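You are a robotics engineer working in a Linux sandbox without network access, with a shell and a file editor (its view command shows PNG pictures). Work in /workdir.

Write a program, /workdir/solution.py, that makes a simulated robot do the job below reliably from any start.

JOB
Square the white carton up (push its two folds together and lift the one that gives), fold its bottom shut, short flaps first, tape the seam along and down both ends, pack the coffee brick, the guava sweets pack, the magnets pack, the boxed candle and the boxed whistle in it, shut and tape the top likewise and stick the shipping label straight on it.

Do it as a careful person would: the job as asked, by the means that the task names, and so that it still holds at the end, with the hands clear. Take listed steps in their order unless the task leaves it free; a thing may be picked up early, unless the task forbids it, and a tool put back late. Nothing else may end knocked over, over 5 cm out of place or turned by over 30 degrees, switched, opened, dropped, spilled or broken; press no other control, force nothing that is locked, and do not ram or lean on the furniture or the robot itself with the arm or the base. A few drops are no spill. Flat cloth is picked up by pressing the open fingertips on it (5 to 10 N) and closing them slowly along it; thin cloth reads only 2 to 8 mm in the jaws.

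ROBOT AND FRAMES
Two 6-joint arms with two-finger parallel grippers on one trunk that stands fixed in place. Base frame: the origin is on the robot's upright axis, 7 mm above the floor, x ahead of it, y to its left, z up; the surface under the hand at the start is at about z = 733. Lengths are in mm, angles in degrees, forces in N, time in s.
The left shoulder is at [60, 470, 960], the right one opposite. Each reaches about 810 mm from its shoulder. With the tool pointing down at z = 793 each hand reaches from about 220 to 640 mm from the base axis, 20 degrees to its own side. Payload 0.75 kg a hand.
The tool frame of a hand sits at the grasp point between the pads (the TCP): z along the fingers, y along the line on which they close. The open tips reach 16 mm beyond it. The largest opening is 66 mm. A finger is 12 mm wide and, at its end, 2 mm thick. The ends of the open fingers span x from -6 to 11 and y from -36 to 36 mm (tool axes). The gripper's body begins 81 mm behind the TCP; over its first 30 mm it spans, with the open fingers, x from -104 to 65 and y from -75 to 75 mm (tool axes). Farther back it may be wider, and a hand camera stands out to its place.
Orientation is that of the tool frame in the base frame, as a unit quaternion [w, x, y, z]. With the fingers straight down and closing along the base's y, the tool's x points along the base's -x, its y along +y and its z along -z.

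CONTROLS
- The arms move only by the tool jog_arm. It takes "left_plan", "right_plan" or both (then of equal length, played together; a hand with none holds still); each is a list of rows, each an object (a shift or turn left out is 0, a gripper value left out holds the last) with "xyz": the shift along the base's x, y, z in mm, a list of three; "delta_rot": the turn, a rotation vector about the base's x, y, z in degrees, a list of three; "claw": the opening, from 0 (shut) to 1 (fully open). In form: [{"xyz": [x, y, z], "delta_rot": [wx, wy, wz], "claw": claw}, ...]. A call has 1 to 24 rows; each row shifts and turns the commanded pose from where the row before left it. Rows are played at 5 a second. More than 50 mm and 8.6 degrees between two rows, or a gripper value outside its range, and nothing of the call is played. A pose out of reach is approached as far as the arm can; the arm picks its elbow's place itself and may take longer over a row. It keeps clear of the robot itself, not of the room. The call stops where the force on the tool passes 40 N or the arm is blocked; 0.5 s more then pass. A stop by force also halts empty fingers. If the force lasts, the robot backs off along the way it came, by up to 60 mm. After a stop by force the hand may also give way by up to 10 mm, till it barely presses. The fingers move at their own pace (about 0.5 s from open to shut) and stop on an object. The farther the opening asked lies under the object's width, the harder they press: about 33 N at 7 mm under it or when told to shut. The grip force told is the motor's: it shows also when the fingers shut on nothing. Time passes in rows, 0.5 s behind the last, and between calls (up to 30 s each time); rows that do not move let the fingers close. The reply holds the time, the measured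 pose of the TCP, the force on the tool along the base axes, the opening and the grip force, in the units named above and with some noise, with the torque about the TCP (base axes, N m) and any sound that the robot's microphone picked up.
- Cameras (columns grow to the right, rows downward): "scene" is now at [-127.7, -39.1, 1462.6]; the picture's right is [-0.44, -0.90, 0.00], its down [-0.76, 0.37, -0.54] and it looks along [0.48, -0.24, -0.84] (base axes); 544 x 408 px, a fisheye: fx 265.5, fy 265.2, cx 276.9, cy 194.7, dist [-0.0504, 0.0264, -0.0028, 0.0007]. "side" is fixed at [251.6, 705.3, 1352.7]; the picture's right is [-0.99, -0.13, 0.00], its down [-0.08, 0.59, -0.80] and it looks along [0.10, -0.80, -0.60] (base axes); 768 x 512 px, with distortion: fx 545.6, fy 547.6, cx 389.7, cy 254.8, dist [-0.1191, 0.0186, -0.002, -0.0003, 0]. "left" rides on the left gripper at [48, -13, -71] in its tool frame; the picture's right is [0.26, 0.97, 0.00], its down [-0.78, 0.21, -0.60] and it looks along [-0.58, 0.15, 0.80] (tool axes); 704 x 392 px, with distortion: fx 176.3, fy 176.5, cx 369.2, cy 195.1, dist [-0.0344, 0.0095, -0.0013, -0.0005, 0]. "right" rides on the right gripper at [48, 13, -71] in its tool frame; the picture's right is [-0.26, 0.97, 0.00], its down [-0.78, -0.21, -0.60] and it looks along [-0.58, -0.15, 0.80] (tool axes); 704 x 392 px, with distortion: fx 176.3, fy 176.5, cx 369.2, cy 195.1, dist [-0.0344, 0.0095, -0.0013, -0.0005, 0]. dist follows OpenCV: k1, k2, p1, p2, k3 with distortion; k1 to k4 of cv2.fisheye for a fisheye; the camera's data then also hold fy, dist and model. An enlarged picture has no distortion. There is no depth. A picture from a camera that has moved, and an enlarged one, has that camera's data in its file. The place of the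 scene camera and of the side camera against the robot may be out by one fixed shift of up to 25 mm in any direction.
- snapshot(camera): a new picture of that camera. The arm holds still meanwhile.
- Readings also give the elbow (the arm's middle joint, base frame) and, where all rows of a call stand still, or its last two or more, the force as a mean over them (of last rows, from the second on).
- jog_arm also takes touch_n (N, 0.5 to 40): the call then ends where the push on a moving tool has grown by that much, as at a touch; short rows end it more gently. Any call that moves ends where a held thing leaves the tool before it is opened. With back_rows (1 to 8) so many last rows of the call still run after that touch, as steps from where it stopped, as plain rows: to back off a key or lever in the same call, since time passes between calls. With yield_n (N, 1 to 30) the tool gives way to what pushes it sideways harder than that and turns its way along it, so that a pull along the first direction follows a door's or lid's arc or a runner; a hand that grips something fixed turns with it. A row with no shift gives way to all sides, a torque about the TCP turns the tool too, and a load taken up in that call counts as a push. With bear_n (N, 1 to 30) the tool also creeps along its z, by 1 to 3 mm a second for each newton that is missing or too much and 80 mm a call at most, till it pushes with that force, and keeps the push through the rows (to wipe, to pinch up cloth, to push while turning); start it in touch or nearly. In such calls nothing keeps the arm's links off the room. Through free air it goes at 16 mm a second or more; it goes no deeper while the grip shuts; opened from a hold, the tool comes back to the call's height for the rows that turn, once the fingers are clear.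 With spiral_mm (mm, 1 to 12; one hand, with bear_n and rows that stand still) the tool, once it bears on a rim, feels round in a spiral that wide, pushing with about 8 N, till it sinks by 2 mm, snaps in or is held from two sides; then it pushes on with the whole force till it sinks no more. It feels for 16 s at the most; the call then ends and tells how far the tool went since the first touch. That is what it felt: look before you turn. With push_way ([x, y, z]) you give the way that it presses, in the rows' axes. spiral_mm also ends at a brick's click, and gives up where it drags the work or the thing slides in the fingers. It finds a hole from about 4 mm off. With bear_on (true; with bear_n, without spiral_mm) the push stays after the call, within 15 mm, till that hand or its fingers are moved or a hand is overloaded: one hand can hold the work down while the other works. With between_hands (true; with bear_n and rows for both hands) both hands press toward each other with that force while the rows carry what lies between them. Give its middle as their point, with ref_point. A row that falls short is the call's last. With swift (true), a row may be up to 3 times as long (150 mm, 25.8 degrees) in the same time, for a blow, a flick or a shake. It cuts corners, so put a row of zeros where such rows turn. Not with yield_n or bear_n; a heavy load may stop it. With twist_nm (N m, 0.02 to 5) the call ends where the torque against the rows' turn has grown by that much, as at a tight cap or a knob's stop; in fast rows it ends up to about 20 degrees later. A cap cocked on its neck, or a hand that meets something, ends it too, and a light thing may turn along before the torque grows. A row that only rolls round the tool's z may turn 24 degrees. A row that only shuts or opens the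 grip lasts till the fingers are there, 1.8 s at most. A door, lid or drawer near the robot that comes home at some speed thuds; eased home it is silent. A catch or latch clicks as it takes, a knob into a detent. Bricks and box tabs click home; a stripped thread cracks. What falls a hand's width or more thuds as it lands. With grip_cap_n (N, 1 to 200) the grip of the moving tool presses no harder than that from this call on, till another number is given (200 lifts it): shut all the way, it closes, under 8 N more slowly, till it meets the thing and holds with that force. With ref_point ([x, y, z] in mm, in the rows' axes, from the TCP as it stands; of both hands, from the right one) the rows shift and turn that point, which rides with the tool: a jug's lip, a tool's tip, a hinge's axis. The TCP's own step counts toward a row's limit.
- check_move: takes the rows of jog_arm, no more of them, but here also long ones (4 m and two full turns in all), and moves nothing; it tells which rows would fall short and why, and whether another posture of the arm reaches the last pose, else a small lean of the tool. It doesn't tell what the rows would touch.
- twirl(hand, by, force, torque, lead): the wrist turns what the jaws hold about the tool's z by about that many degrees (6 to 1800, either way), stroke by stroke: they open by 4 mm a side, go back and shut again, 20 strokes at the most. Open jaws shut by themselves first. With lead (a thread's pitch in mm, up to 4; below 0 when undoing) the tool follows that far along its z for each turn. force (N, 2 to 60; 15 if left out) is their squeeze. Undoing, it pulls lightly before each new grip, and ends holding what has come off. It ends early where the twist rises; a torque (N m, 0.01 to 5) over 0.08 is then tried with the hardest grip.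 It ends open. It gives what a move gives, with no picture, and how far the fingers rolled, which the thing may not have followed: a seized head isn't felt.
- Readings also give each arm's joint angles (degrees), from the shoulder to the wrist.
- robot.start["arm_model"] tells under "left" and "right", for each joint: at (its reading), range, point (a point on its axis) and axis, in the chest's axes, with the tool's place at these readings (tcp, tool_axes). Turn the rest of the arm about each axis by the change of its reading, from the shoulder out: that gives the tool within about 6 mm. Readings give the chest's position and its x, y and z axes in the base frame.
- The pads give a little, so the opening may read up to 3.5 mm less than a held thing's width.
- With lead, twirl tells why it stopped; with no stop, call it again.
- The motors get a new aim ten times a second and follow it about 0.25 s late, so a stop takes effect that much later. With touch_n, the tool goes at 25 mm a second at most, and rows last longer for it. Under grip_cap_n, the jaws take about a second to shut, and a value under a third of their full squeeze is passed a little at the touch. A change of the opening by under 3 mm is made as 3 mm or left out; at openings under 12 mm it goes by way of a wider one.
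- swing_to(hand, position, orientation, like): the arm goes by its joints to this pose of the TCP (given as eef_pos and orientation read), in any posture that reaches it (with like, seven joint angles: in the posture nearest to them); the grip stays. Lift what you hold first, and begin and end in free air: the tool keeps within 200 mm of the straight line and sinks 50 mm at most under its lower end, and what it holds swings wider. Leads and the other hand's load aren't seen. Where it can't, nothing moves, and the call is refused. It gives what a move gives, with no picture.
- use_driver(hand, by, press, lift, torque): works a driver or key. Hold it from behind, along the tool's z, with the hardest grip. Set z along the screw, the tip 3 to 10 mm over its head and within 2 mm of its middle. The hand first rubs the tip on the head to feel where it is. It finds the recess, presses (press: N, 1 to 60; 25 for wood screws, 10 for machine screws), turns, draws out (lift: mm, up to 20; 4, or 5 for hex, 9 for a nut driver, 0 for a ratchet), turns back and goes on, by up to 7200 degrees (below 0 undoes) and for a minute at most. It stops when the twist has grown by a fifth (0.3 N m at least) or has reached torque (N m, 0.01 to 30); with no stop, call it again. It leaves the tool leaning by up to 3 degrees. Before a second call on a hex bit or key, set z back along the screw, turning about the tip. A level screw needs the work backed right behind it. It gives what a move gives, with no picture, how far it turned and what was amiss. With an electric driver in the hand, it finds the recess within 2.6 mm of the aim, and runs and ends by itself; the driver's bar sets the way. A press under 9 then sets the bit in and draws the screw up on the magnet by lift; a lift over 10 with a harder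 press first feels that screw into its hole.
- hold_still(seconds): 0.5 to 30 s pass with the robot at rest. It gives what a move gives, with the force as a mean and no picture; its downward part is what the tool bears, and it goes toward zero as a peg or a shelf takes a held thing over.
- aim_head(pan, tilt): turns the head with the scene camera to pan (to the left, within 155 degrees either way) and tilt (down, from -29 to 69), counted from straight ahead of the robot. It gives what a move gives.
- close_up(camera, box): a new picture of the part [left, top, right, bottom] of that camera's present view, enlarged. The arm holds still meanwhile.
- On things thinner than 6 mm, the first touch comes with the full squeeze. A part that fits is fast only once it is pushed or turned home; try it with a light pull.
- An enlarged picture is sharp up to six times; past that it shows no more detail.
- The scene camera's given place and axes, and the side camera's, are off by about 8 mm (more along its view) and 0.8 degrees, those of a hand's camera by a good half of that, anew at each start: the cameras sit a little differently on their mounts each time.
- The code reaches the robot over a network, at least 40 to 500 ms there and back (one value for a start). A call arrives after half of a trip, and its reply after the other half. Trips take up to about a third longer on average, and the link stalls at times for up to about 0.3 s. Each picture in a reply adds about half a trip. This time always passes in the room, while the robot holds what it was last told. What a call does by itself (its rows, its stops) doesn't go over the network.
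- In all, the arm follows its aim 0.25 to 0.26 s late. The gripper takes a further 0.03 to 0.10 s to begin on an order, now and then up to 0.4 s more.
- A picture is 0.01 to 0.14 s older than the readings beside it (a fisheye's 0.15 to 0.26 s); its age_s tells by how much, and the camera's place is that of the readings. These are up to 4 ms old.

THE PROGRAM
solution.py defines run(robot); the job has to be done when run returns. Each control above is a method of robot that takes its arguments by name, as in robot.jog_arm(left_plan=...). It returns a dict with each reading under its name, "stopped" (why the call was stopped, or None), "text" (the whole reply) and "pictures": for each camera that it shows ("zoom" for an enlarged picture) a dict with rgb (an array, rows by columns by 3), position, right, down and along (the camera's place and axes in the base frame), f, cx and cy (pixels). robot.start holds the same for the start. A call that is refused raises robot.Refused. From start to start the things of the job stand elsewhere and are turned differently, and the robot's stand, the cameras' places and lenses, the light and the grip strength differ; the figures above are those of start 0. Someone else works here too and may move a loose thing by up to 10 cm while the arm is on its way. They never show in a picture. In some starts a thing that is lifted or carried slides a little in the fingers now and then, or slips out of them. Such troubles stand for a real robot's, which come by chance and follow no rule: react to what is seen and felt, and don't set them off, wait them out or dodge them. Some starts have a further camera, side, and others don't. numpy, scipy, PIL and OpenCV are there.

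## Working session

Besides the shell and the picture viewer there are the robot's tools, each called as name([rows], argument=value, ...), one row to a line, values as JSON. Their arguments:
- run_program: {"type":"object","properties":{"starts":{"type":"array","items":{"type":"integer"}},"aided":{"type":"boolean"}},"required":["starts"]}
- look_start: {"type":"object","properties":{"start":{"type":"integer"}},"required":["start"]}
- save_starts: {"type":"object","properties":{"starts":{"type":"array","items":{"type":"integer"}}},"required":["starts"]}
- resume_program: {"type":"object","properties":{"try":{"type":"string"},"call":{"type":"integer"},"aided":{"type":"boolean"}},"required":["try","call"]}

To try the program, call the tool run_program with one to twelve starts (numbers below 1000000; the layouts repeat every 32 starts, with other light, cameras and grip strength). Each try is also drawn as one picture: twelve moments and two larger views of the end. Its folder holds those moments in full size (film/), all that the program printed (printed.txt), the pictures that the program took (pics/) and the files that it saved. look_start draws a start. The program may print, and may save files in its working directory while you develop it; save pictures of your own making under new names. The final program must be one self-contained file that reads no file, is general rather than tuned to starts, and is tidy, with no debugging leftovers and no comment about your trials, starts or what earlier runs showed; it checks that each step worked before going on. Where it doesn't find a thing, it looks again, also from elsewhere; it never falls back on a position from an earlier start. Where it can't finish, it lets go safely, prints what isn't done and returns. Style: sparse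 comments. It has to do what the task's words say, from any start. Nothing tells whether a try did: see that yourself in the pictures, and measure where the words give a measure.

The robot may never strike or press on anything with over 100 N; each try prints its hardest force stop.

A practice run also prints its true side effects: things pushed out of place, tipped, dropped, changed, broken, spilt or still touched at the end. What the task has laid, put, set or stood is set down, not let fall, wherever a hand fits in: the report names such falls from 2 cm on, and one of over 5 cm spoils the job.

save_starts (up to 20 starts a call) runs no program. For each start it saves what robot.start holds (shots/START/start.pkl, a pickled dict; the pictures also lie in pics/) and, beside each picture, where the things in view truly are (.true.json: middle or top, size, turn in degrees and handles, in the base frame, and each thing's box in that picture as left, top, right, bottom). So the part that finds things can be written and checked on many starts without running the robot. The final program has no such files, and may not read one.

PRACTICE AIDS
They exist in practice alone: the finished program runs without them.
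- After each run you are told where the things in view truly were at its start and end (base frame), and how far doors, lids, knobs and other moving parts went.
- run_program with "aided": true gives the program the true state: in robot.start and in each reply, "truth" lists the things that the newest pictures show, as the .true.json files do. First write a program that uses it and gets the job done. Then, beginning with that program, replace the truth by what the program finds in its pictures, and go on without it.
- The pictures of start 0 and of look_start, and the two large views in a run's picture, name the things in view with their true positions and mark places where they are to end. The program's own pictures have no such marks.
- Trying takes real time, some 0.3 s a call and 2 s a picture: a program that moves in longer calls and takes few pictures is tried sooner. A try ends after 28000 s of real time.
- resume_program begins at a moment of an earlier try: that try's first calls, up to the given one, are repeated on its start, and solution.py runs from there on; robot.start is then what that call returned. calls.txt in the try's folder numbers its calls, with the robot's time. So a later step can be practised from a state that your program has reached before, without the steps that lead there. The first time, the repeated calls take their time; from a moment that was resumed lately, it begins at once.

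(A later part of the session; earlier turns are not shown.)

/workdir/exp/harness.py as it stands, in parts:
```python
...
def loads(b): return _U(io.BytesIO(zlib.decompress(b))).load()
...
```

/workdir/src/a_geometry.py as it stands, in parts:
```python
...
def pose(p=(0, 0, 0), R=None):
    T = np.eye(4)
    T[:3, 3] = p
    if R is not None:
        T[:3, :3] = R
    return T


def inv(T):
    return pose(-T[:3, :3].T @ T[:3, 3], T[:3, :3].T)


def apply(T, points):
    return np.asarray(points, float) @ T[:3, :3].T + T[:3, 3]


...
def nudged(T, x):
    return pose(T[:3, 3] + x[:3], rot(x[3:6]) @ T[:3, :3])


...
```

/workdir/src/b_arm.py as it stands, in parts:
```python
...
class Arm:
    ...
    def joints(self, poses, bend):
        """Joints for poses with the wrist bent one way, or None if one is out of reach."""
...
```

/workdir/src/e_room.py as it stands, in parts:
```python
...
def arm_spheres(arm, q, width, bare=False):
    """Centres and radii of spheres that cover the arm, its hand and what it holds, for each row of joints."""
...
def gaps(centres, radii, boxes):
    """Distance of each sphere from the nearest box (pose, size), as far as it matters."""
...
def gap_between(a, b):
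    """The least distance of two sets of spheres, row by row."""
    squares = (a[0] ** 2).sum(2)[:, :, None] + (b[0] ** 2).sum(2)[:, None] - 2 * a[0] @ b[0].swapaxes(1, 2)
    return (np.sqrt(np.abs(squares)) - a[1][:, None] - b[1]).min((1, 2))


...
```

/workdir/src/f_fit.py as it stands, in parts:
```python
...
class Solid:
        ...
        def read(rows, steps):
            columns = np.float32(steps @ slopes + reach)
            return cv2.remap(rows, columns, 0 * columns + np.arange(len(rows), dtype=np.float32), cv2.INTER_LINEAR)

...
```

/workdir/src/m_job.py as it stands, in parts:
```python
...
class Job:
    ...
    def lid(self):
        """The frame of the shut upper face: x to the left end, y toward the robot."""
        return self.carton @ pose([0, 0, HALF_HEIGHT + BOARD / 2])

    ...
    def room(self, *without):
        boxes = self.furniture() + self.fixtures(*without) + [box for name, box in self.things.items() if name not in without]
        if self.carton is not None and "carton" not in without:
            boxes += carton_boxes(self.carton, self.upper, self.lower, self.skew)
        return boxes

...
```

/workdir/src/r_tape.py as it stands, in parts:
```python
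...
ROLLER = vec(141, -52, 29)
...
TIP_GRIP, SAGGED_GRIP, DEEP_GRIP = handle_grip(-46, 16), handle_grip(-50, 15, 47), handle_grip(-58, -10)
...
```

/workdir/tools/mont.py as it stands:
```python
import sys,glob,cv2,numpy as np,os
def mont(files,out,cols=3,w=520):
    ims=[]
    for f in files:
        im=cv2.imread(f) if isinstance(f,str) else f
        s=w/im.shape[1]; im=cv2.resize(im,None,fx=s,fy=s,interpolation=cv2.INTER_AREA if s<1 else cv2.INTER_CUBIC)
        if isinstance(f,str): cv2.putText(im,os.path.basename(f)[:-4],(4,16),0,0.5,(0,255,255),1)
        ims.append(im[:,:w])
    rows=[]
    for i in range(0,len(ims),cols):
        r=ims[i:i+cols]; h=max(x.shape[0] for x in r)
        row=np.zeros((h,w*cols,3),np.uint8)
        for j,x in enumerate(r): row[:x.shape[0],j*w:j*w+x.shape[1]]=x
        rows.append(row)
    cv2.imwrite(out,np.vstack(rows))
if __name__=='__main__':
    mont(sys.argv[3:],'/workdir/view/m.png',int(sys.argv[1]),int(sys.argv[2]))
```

```bash
cd /workdir && cat tools/load.py | head -20; python3 - <<'E'
exec(open('/workdir/tools/load.py').read())
import pickle
np.set_printoptions(precision=0,suppress=True,linewidth=200)
class S: n=t=0
SPY=S()
for r,lo,hi in(('090_start47',328,331),):
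    T={n:(k,d,kw) for n,k,d,kw in pickle.load(open(f'runs/{r}/trace.pkl','rb'))}
    (before,looks),_=loads(open(glob.glob(f'runs/{r}/kp_0324*')[0],'rb').read()); job,*_=loads(before); L,R=job.body.arms
    print(job.lid[:3,3],job.upper,R.error)
    for n in range(lo,hi+1):
        k,d,kw=T[n]; R.read(d); L.read(d)
        g=[t for t in d.get('truth') or [] if 'gun' in t['name']][0]
        G=R.pose@inv(DEEP_GRIP)
        print(n,'model centre',apply(G,29*Z),'handle',apply(G,[-93,-17,29]),'roller',apply(G,ROLLER),'true',g['centre'],g['handles'],gaps(*arm_spheres(R,R.q,16),job.room()).min(),gap_between(arm_spheres(R,R.q,16),arm_spheres(L,L.q,0)))
    R.read(T[329][1]); P=R.pose
    for row in T[330][2]['right_plan']+T[331][2]['right_plan']:
        P=nudged(P,np.r_[row['xyz'],row['delta_rot']]); q=R.joints([P],-1)[0]; G=P@inv(DEEP_GRIP)
        print(q,apply(G,ROLLER),'%.0f'%gaps(*arm_spheres(R,q,16),job.room()).min(),gap_between(arm_spheres(R,q,16),arm_spheres(L,L.q,0)))
E
```

```text
import glob,pickle,sys,json,time
sys.path.insert(0,'/workdir/tools')
from truth import *
from mont import mont
for _f in sorted(glob.glob('/workdir/src/*.py')): exec(compile(open(_f).read(),_f,'exec'))
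np.set_printoptions(precision=2,suppress=True,linewidth=200)
exec(open('/workdir/exp/harness.py').read()); exec(open('/workdir/exp/lib1.py').read()); SPY=None
np.set_printoptions(precision=2,suppress=True,linewidth=200)
def kept(pat): return [loads(open(f,'rb').read()) for f in sorted(glob.glob('/workdir/runs/'+pat))]
def ortho(p,F,xr,yr,z,res=4,grid=10):
    xs=np.arange(xr[0],xr[1],1/res); ys=np.arange(yr[1],yr[0],-1/res)
    P=np.stack([*np.meshgrid(xs,ys),np.full((len(ys),len(xs)),z)],-1)
    im=p.sample(apply(F,P))[...,::-1].copy(); ov=im.copy()
    for x in range(xr[0],xr[1],grid):
        cv2.line(ov,(int((x-xr[0])*res),0),(int((x-xr[0])*res),9999),(255,255,0),1)
        if x%(2*grid)==0:
            for i in(im,ov): cv2.putText(i,str(x),(int((x-xr[0])*res),12),0,.4,(255,255,255))
    for y in range(yr[0],yr[1],grid):
        cv2.line(ov,(0,int((yr[1]-y)*res)),(9999,int((yr[1]-y)*res)),(255,255,0),1)
        if y%(2*grid)==0:
[ 371. -139.  931.] [90. 90. 90. 90.] [-0. -0.  0.  1. -1. -1.]
328 model centre [ 329.   -8. 1151.] handle [ 319.   22. 1240.] roller [ 313.   17. 1004.] true [323.0, -6.0, 1147.0] [[314.0, 23.0, 1237.0]] 60.0 [34.]
329 model centre [ 329.   -8. 1151.] handle [ 319.   22. 1241.] roller [ 313.   17. 1004.] true [323.0, -6.0, 1147.0] [[314.0, 23.0, 1236.0]] 60.0 [38.]
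330 model centre [ 354. -298. 1064.] handle [ 363. -378. 1114.] roller [ 413. -168. 1015.] true [360.0, -302.0, 1045.0] [[357.0, -358.0, 1122.0]] 56.963672427312346 [131.]
331 model centre [ 523. -443.  987.] handle [ 440. -488.  993.] roller [ 672. -443. 1005.] true [529.0, -451.0, 963.0] [[452.0, -478.0, 1011.0]] 60.0 [362.]
[ 74.  14.  81.  92. -54. -94.] [315.   4. 997.] 55 [45.]
[ 72.  12.  82.  95. -56. -92.] [316.  -5. 995.] 49 [50.]
[ 71.  11.  84.  98. -58. -90.] [317. -14. 994.] 45 [50.]
[ 69.   9.  85. 101. -59. -88.] [318. -23. 993.] 43 [50.]
[ 68.   8.  87. 104. -61. -86.] [318. -32. 992.] 42 [50.]
[ 66.   6.  88. 106. -62. -85.] [319. -40. 992.] 41 [51.]
[ 64.   5.  90. 109. -64. -83.] [320. -48. 992.] 40 [53.]
[ 63.   4.  91. 112. -66. -81.] [320. -57. 992.] 40 [57.]
[ 61.   2.  93. 115. -67. -79.] [320. -65. 993.] 40 [61.]
[ 60.   1.  95. 118. -69. -77.] [321. -73. 994.] 40 [66.]
[ 58.  -1.  96. 121. -70. -76.] [321. -81. 994.] 40 [72.]
[ 56.  -2.  98. 123. -72. -74.] [322. -89. 995.] 40 [78.]
[ 55.  -4.  99. 126. -74. -72.] [322. -98. 996.] 40 [85.]
[ 53.  -5. 101. 129. -75. -70.] [ 322. -106.  997.] 41 [92.]
[ 52.  -7. 102. 132. -77. -69.] [ 322. -114.  997.] 41 [100.]
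[ 50.  -8. 104. 135. -78. -67.] [ 322. -123.  998.] 41 [107.]
[ 49.  -9. 106. 138. -80. -65.] [ 321. -132.  998.] 41 [116.]
[ 47. -11. 107. 141. -82. -64.] [ 321. -140.  998.] 41 [124.]
[ 46. -12. 109. 143. -84. -62.] [ 319. -149.  999.] 40 [133.]
[ 46. -12. 109. 143. -84. -62.] [ 319. -149.  999.] 40 [133.]
[ 43.  -9. 107. 144. -82. -59.] [ 347. -142.  992.] 34 [113.]
[ 41.  -8. 107. 145. -80. -56.] [ 371. -143.  993.] 34 [105.]
[ 39.  -7. 107. 146. -79. -53.] [ 394. -146.  994.] 35 [104.]
[ 37.  -6. 107. 147. -77. -49.] [ 418. -151.  994.] 36 [109.]
[ 35.  -4. 107. 148. -75. -46.] [ 442. -158.  996.] 35 [121.]
[ 33.  -3. 106. 148. -74. -43.] [ 466. -166.  997.] 31 [136.]
[ 31.  -2. 106. 149. -72. -40.] [ 490. -177.  998.] 27 [155.]
[ 28.  -1. 106. 150. -71. -36.] [ 513. -190.  999.] 24 [169.]
[ 26.   0. 106. 151. -69. -33.] [ 536. -205.  999.] 21 [186.]
[ 24.   1. 106. 151. -68. -30.] [ 557. -222. 1000.] 22 [206.]
[ 22.   3. 105. 152. -66. -26.] [ 578. -241. 1001.] 27 [228.]
[ 20.   4. 105. 153. -65. -23.] [ 597. -263. 1001.] 36 [243.]
[ 18.   5. 105. 154. -63. -20.] [ 616. -286. 1001.] 48 [260.]
[ 16.   6. 105. 154. -61. -16.] [ 632. -310. 1001.] 60 [279.]
[ 14.   7. 105. 155. -60. -13.] [ 647. -337. 1001.] 60 [299.]
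[ 11.   9. 104. 156. -58. -10.] [ 661. -365. 1000.] 60 [320.]
[  9.  10. 104. 156. -57.  -6.] [ 672. -394.  998.] 60 [342.]
[  7.  11. 104. 157. -55.  -3.] [ 681. -424.  996.] 60 [359.]
[  7.  11. 104. 157. -55.  -3.] [ 681. -424.  996.] 60 [359.]
[  7.  11. 104. 157. -55.  -3.] [ 681. -424.  996.] 60 [359.]
```

```bash
cd /workdir && awk '$1>=203 && $1<=216' runs/090_start39/log.txt | cut -c1-330; python3 tools/tr.py 090_start39 204 213 | cut -c1-260; cat tools/tr.py; grep -h "see_held " runs/090_start4[07]/log.txt | cut -c1-120
```

```text
207 t438 TEXT ['right hand out of reach, approached as far as the arm can: row 9 (row 9: the arm would meet the other arm; short by 24.0 mm and 5.0 degrees)']
207 t438 TROUBLE a move was stopped: out of reach tape_seam:2267>pass_gun:1809>fly:1227>travel:805
211 t443 see_carton 121/139 at (315 -106 115) err (0 -1 1 0) skew 4 (90 45 90 47) W88 B[89 89 45 47] T[0 0? 0? 1?]
212 t445 TEXT ['stopped in row 3 (left hand): the arm was blocked (hand on the other arm); the commanded pose is now the measured one']
212 t445 TROUBLE a move was stopped: stopped in row 3 (left hand): the arm was blocked (hand on the other arm); the commanded pose is now the measured one recover:2310>park:1232>fly:1227>travel:805
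216 t451 see_carton 130/147 at (315 -106 114) err (0 0 1 0) skew 4 (90 44 89 47) W88 B[89 89 45 47] T[0 0? 0? 1?]
204 jog_ r 21 tip[ 307.1 -439.3  990.5] F(1 0 -7) w22
205 jog_ r 24 tip[ 410.3 -233.4 1190.4] F(-6 -1 -6) w22
206 jog_ r 24 tip[ 532.   -39.3 1199.1] F(-7 -4 -5) w22
207 jog_ r 13 tip[ 408.3   93.3 1144.9] F(10 -20 9) w22
208 hold l 0 tip[ 284.3  -49.5 1036.2] F(-6 10 -11) w66 r 0 tip[ 408.3   93.3 1144.9] F(10 -20 7) w22
209 jog_ l 3 tip[ 284.3  -49.5 1036.2] F(-7 10 -11) w66
210 jog_ l 7 tip[ 265.2  -31.4 1031.1] F(-6 -2 -20) w66
212 jog_ l 24 tip[ 265.   -32.3 1047. ] F(2 -4 4) w66
213 hold l 0 tip[ 264.6  -32.1 1045.5] F(2 -4 3) w66 r 0 tip[ 392.   101.1 1157. ] F(1 1 -2) w22
# tr.py run from to : readings per call
exec(open('/workdir/tools/load.py').read())
r,a,z=sys.argv[1],int(sys.argv[2]),int(sys.argv[3]); ck=sys.argv[4] if len(sys.argv)>4 else r
for n,k,b,kw in replay(r,ck+'*/ck_*'):
    if a<=n<=z: print(n,k[:4],*['%s %d tip%s F%s w%.0f'%(x.name[0],len(kw.get(x.name+'_plan',[])),apply(x.pose,[3,0,16]).round(1),ii(x.force),x.width) for x in b.arms if x.name+'_plan' in kw or k!='jog_arm'])
57 t108 see_held 57/60 boxed whi (1 2 1; -0.8) slid (0 0 -5 0 -1 1)
77 t143 see_held 69/70 coffee br (2 3 1; -0.1) slid (-1 0 -2 0 -1 0)
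96 t176 see_held 59/62 magnets p (-1 -0 2; 0.8) slid (2 0 1 -1 0 0)
116 t214 see_held 60/63 magnets p (-0 3 1; 0.6) slid (-1 1 -4 0 -2 0)
160 t285 see_held 69/71 guava swe (1 2 0; 0.1) slid (-2 1 1 0 -1 0)
59 t110 see_held 54/56 boxed whi (-0 0 2; 0.9) slid (-1 0 2 -1 -1 -1)
82 t152 see_held 54/57 boxed whi (1 0 -1; 0.3) slid (0 1 6 0 -3 0)
98 t177 see_held 57/62 magnets p (2 -0 -2; 0.2) slid (1 1 1 0 0 0)
```

```bash
cd /workdir && grep -nE "plan aside|picked|TROUBLE|see_thing.*magn|see_held" runs/090_start38/log.txt | cut -d: -f2- | cut -c1-170 | head -24; awk '$1>=140 && $1<=176' runs/090_start32/log.txt | grep -E "see_carton|lock|TROUBLE|CHECK" | cut -c1-170; grep -n "def joint_line" -A6 src/*.py; grep -n "^PARKED" src/*.py
```

```text
43 t63 see_thing 39/39 magnets p (-1 -4 0; -1.0) (50 24)
44 t78 plan aside magnets p right (180, 30, -0.2, 0, 0) (594 -47) (318 8)
48 t87 see_thing 46/49 magnets p (0 -0 -0; 0.2) (50 24)
55 t99 picked magnets pack 0.00 [ 5.7  5.  14.6  1.1 -1.5  0.2]
55 t99 TROUBLE the magnets pack is not in the fingers make_room:2137>move_aside:2116>pick:2056
69 t111 see_thing 39/39 magnets p (-1 -0 -0; -0.9) (50 24)
69 t111 plan aside magnets p right (180, 30, 0, 0, 0) (576 -49) (318 8)
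73 t123 see_thing 50/51 magnets p (-0 -1 -0; -0.4) (50 24)
80 t133 picked magnets pack 49.00 [ 2.2  4.1 10.4  0.9 -1.  -0.1]
82 t137 TROUBLE it found no way there; nothing moved make_room:2137>move_aside:2116>put:2066>fly:1227>travel:803>swing:349>call:300>call:68>_answer:54
88 t143 see_held 35/35 magnets p (1 -0 -1; -0.0) slid (2 0 11 1 -1 0)
102 t158 see_thing 39/39 magnets p (-0 -1 0; -1.3) (50 24)
102 t158 plan aside magnets p right (180, 30, 0, 0, 0) (575 -50) (318 8)
106 t169 see_thing 50/50 magnets p (0 -1 -0; -0.7) (50 24)
113 t179 picked magnets pack 49.00 [ 3.2  2.4  8.5  1.  -0.8  0.4]
115 t183 TROUBLE it found no way there; nothing moved make_room:2137>move_aside:2116>put:2066>fly:1227>travel:803>swing:349>call:300>call:68>_answer:54
123 t190 see_held 35/35 magnets p (1 -0 -1; 0.9) slid (2 0 9 1 -1 0)
137 t205 see_thing 39/39 magnets p (-1 -1 -0; -1.2) (50 24)
137 t205 plan aside magnets p right (180, 30, 0, 0, 0) (577 -50) (318 8)
141 t216 see_thing 49/50 magnets p (0 -1 -0; -0.5) (50 24)
148 t228 picked magnets pack 0.00 [ 5.   2.  15.2  1.1 -1.4 -0.2]
148 t228 TROUBLE the magnets pack is not in the fingers make_room:2137>move_aside:2116>pick:2056
142 t263 see_carton 89/125 at (398 -26 74) err (2 -1 -1 0) skew 6 (38 -1 2 -2) W83 B[37 0 0? 0] T[0? 0 0? 0]
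143 t264 CHECKPOINT square real 350
148 t283 see_carton 97/127 at (397 -26 74) err (1 0 0 0) skew 6 (37 -1 3 -3) W83 B[37 0 0? 0?] T[0 0 1 0?]
158 t300 see_carton 132/162 at (349 -141 112) err (-5 -1 1 0) skew 10 (35 -2 4 -1) W80 B[37 1 0? 0] T[0 0 1? 0?]
159 t302 CHECKPOINT stand real 385
163 t315 see_carton 76/101 at (355 -139 114) err (1 0 1 2) skew 12 (35 -4 4 -1) W80 B[37 1 -5 0] T[0? 0? 1 1?]
169 t324 see_carton 100/124 at (368 -142 110) err (1 -1 1 2) skew 10 (34 -4 4 -1) W82 B[38 1 -3 0] T[0? 0? 1? 2]
171 t328 see_carton 127/154 at (367 -141 110) err (0 0 1 2) skew 11 (35 -4 4 1) W82 B[38 1 -3 0] T[0 0? 1? 2?]
174 t336 see_carton 36/150! FAILED
174 t336 TROUBLE the carton is not to be seen shut_flaps:2257>fold_flaps:1715>crease_short_flaps:1688>see_carton:1287
src/d_calib.py:117:def joint_line(q0, q1, step=5.0):
src/d_calib.py-118-    weights = vec(1.3, 1.3, 1.2, 0.8, 0.8, 0.7)
src/d_calib.py-119-    n = int(norm((q1 - q0) * weights) / step) + 1
src/d_calib.py-120-    return [q0 + (q1 - q0) * (i + 1) / n for i in range(n)]
src/d_calib.py-121-
src/d_calib.py-122-
src/d_calib.py-123-def white_balance(pictures):
src/d_calib.py:3:PARKED = vec(-5, -22, 104, 0, 98, 0)
```

```bash
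cd /workdir && python3 tools/mont.py 3 520 runs/090_start32/o_0171_0.jpg runs/090_start32/o_0174_0.jpg; awk '$1>=174 && $1<=200' runs/090_start32/log.txt | grep -E "see_carton|lock|TROUBLE|CHECK" | cut -c1-170; grep -h " lock " runs/090*/log.txt | cut -c1-140; grep -h -A1 " lock " runs/090*/log.txt | grep see_carton | cut -c1-140
```

```text
174 t336 see_carton 36/150! FAILED
174 t336 TROUBLE the carton is not to be seen shut_flaps:2257>fold_flaps:1715>crease_short_flaps:1688>see_carton:1287
180 t344 see_carton 32/165! FAILED
187 t351 see_carton 46/153! 136/162 at (349 -74 115) err (-5 17 1 3) skew 9 (49 -5 1 2) W83 B[53? 2 -6 0?] T[0? 0? 1? 2?]
197 t369 see_carton 96/113 at (350 -74 115) err (1 0 1 2) skew 9 (50 -6 2 2) W83 B[53 2 -6 0] T[0? 0? 1? 2]
139 t256 lock W88 B[77 0 0 0] T[0? 0 0? 0?] (8 -7 0 -3) e (-4 -2 -2) (2 -13 -3) F (-6 5 4) (4 -2 8) 0.00 66.00
86 t163 lock W90 B[88 0 0 0] T[0? 0 0? 0?] (0 2 -1 0) e (-3 -1 0) (7 -7 -1) F (-6 2 0) (8 4 14) 0.00 66.00
145 t284 lock W91 B[88 0 0 0] T[0? 0 0? 0?] (0 1 -1 0) e (-5 0 -2) (1 -6 -2) F (-6 4 3) (3 4 11) 0.00 66.00
206 t374 lock W90 B[92 0 0 0] T[0? 0 0? 0?] (0 2 -1 0) e (-2 0 0) (0 -6 -2) F (-4 8 4) (6 1 11) 0.00 66.10
192 t321 lock W92 B[89 0 0 0] T[0? 0 0? 0?] (-1 0 -1 0) e (-2 -2 1) (2 -5 -2) F (-6 6 4) (6 0 10) 0.00 66.00
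215 t348 lock W92 B[93 0 0 -1] T[0? 0 0? 0?] (1 1 0 0) e (0 -2 -1) (1 -8 -2) F (-3 5 -4) (3 2 12) 0.00 66.00
164 t330 lock W89 B[87 0 0 0] T[0? 0 0? 0?] (0 1 -1 0) e (-5 0 -2) (1 -7 -2) F (-5 5 3) (6 2 10) 0.00 65.90
127 t221 lock W90 B[88 0 0 0] T[0? 0 0? 0?] (-1 -1 0 0) e (-5 -3 0) (0 -9 -2) F (-5 7 3) (5 0 8) 0.00 66.00
145 t267 lock W89 B[88 0 0 0] T[0? 0 0? 0?] (0 1 0 0) e (-4 -1 -2) (0 -8 -2) F (-7 5 3) (6 2 13) 0.00 66.00
82 t149 lock W90 B[88 0 0 0] T[0? 0 0? 0?] (0 1 -1 0) e (-5 -2 -1) (2 -7 -2) F (-4 5 3) (6 2 11) 0.00 66.00
86 t161 lock W91 B[88 0 0 0] T[0? 0 0? 0?] (0 1 -1 0) e (-3 -1 -2) (4 -10 -2) F (-5 2 4) (6 3 12) 0.00 66.00
142 t263 see_carton 89/125 at (398 -26 74) err (2 -1 -1 0) skew 6 (38 -1 2 -2) W83 B[37 0 0? 0] T[0? 0 0? 0]
89 t170 see_carton 126/139 at (411 98 87) err (1 -2 0 0) skew 5 (42 -1 1 -1) W85 B[43 0 0? 0] T[0? 0 0? 0]
148 t291 see_carton 143/151 at (390 76 77) err (0 -1 0 0) skew 5 (43 -1 1 -1) W85 B[43 0 0? 0] T[0? 0 0? 0]
209 t381 see_carton 120/127 at (406 -111 73) err (1 -2 0 0) skew 4 (44 -1 0 -1) W86 B[46 0? -1 0] T[0? 0 0? 0]
195 t328 see_carton 127/140 at (412 -125 86) err (1 0 0 0) skew 3 (44 0 0 -1) W86 B[44 0 0? 0] T[0? 0 0? 0]
218 t354 see_carton 137/153 at (404 89 74) err (1 -1 0 0) skew 4 (44 -2 0 -2) W86 B[46 0 0? -1] T[0? 0 0? 0]
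167 t338 see_carton 113/127 at (400 -45 81) err (0 -2 0 0) skew 5 (42 0 2 -2) W85 B[44 0 0? 0] T[0? 0 0? 0]
130 t228 see_carton 127/140 at (400 -118 84) err (1 1 -1 0) skew 4 (43 -1 1 -2) W85 B[43 0 0? 0] T[0? 0 0? 0]
148 t274 see_carton 115/127 at (409 -27 85) err (1 -2 -1 0) skew 5 (42 0 1 -2) W85 B[43 0 0? 0] T[0? 0 0? 0]
85 t156 see_carton 106/127 at (399 -8 82) err (0 -2 0 0) skew 5 (41 0 2 -1) W85 B[43 0 0? 0] T[0? 0 0? 0]
89 t167 see_carton 137/139 at (433 76 83) err (0 -2 0 0) skew 4 (43 -1 2 -1) W86 B[44 0 0? 0] T[0? 0 0? 0]
```

View /workdir/view/m.png

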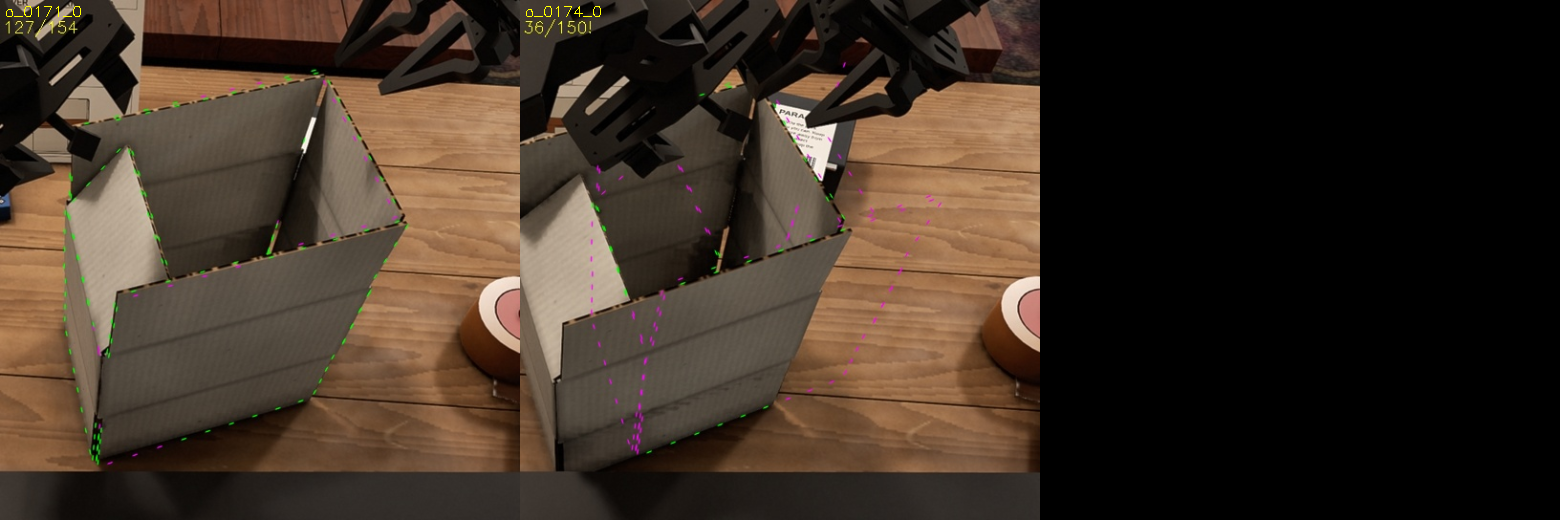

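```bash
cd /workdir && cat tools/sub.py && cat tools/build.py && cat tools/dryall.py && cat tools/fake.py | head -60
```

```text
def sub(f,a,b,n=1):
    f='/workdir/'+f; s=open(f).read(); assert a in s,(f,a); open(f,'w').write(s.replace(a,b) if n==0 else s.replace(a,b,n))
def cut(f,a,b,new):
    f='/workdir/'+f; s=open(f).read(); i=s.index(a); j=s.index(b,i) if b else len(s); open(f,'w').write(s[:i]+new+s[j:])
import os,sys,glob,base64,re
src='\n\n'.join(open(f).read() for f in sorted(glob.glob('/workdir/src/*.py')))
res='None'
if len(sys.argv)>2:
    f=sorted(glob.glob(f'/workdir/runs/{sys.argv[2]+("" if "start" in sys.argv[2] else "*")}/ck_{sys.argv[3]}_*.pkl'))[0]; n=int(re.findall(r'_(\d+).pkl',f)[0])
    res='(%r,%d)'%(base64.b64encode(open(f,'rb').read()).decode(),n); print('resume',f.split('/')[3],n,len(res))
out=src+open('/workdir/exp/harness.py').read()+open('/workdir/exp/lib1.py').read()+open(f'/workdir/exp/{sys.argv[1]}.py').read()+'\nTRIES=%s\nSTOP=%s\nRESUME='%(os.environ.get('TRIES',3),os.environ.get('STOP','len(STEPS)'))+res+'\n'
compile(out,'solution.py','exec'); open('/workdir/solution.py','w').write(out)
import os; os.environ['OMP_NUM_THREADS']=os.environ['OPENBLAS_NUM_THREADS']='1'
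exec(open('/workdir/tools/load.py').read()); exec(open('/workdir/tools/fake.py').read())
J=pickle.load(open('/workdir/shots/jobs.pkl','rb')); V='-v' in sys.argv
def mk(s):
    global SPY
    SPY=Fake(); SPY.T={}; _LOG.clear(); b=Body(type('R',(),{'start':start(s)}))
    for a in b.arms: a.aim=PARKED
    b.call('x'); job=Job(b,0); vars(job).update(pickle.loads(pickle.dumps(J[s]))); choose_places(job); return job
def one(s):
    job=mk(s); t0=time.time(); out=''
    for name,f in STEPS[:int(os.environ.get('STOP',99))]:
        n=len(_LOG); t1=time.time()
        try: f(job)
        except Exception as e:
            fr=[x for x in traceback.extract_tb(e.__traceback__)[1:] if not isinstance(e,Failed) or x.filename[13]>'m']; out+=f' FAIL {name}: {e!r} '+'>'.join(f'{x.name}:{x.lineno}' for x in fr[-3:]); break
        finally:
            low=[float(re.search(r'\) (-?[\d.]+) \(',l)[1]) for l in _LOG[n:] if 'easiest' in l]; k=sum('aside' in l for l in _LOG[n:])
            if low and min(low)<-2: out+=' %s%.0f'%(name,min(low))
            if k: out+=f' {name}+{k}'
            if time.time()-t1>15: out+=' %s %.0fs'%(name,time.time()-t1)
    return f'{s}: {SPY.n}c'+out+''.join(l[l.index(' ['):] for l in _LOG if 'plan left' in l and '[]' not in l)+V*('\n'+str(job.places)+'\n'+'\n'.join(l for l in _LOG if 'easiest' in l or 'plan' in l))
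import re,multiprocessing
if __name__=='__main__':
    with multiprocessing.Pool(2) as P:
        for r in P.imap(one,[int(a) for a in sys.argv[1:] if a!='-v'] or range(32)): print(r,flush=True)
class Fake:
    last={"text":""};n=0;t=0;fresh=set();Refused=KeyError
    def __getattr__(s,k): return lambda **kw:{'stopped':None}
class Any(np.float64):
    def __lt__(s,o): return o>3
    def __gt__(s,o): return True
    __mul__=__rmul__=lambda s,o:3.
    def __sub__(s,o): return s
def _call(self,control,**kw):
    SPY.n+=1
    for a in self.arms:
        a.read_q=a.aim-a.error; a.read_pose=a.forward(a.read_q); a.width=a.opening or Any(10)
    return {'stopped':None,'text':'heard rip snap'}
Body.call=_call
def _seek(s,name,span,refine,expected,*a,**k): SPY.n+=1; return [expected,s.skew,s.upper] if name=='carton' else [s.things[name][1],expected] if a and name in s.things else [expected]
Job.seek=_seek
for _m in list(vars(TJob)):
    if _m.startswith('see_'): delattr(TJob,_m)
for _m in list(globals()):
    if _m.startswith('trace_') or _m in('shot','keep','checkpoint'): globals()[_m]=lambda *a,**k:None
seam_is_taped=lambda job:job.park() or True
```

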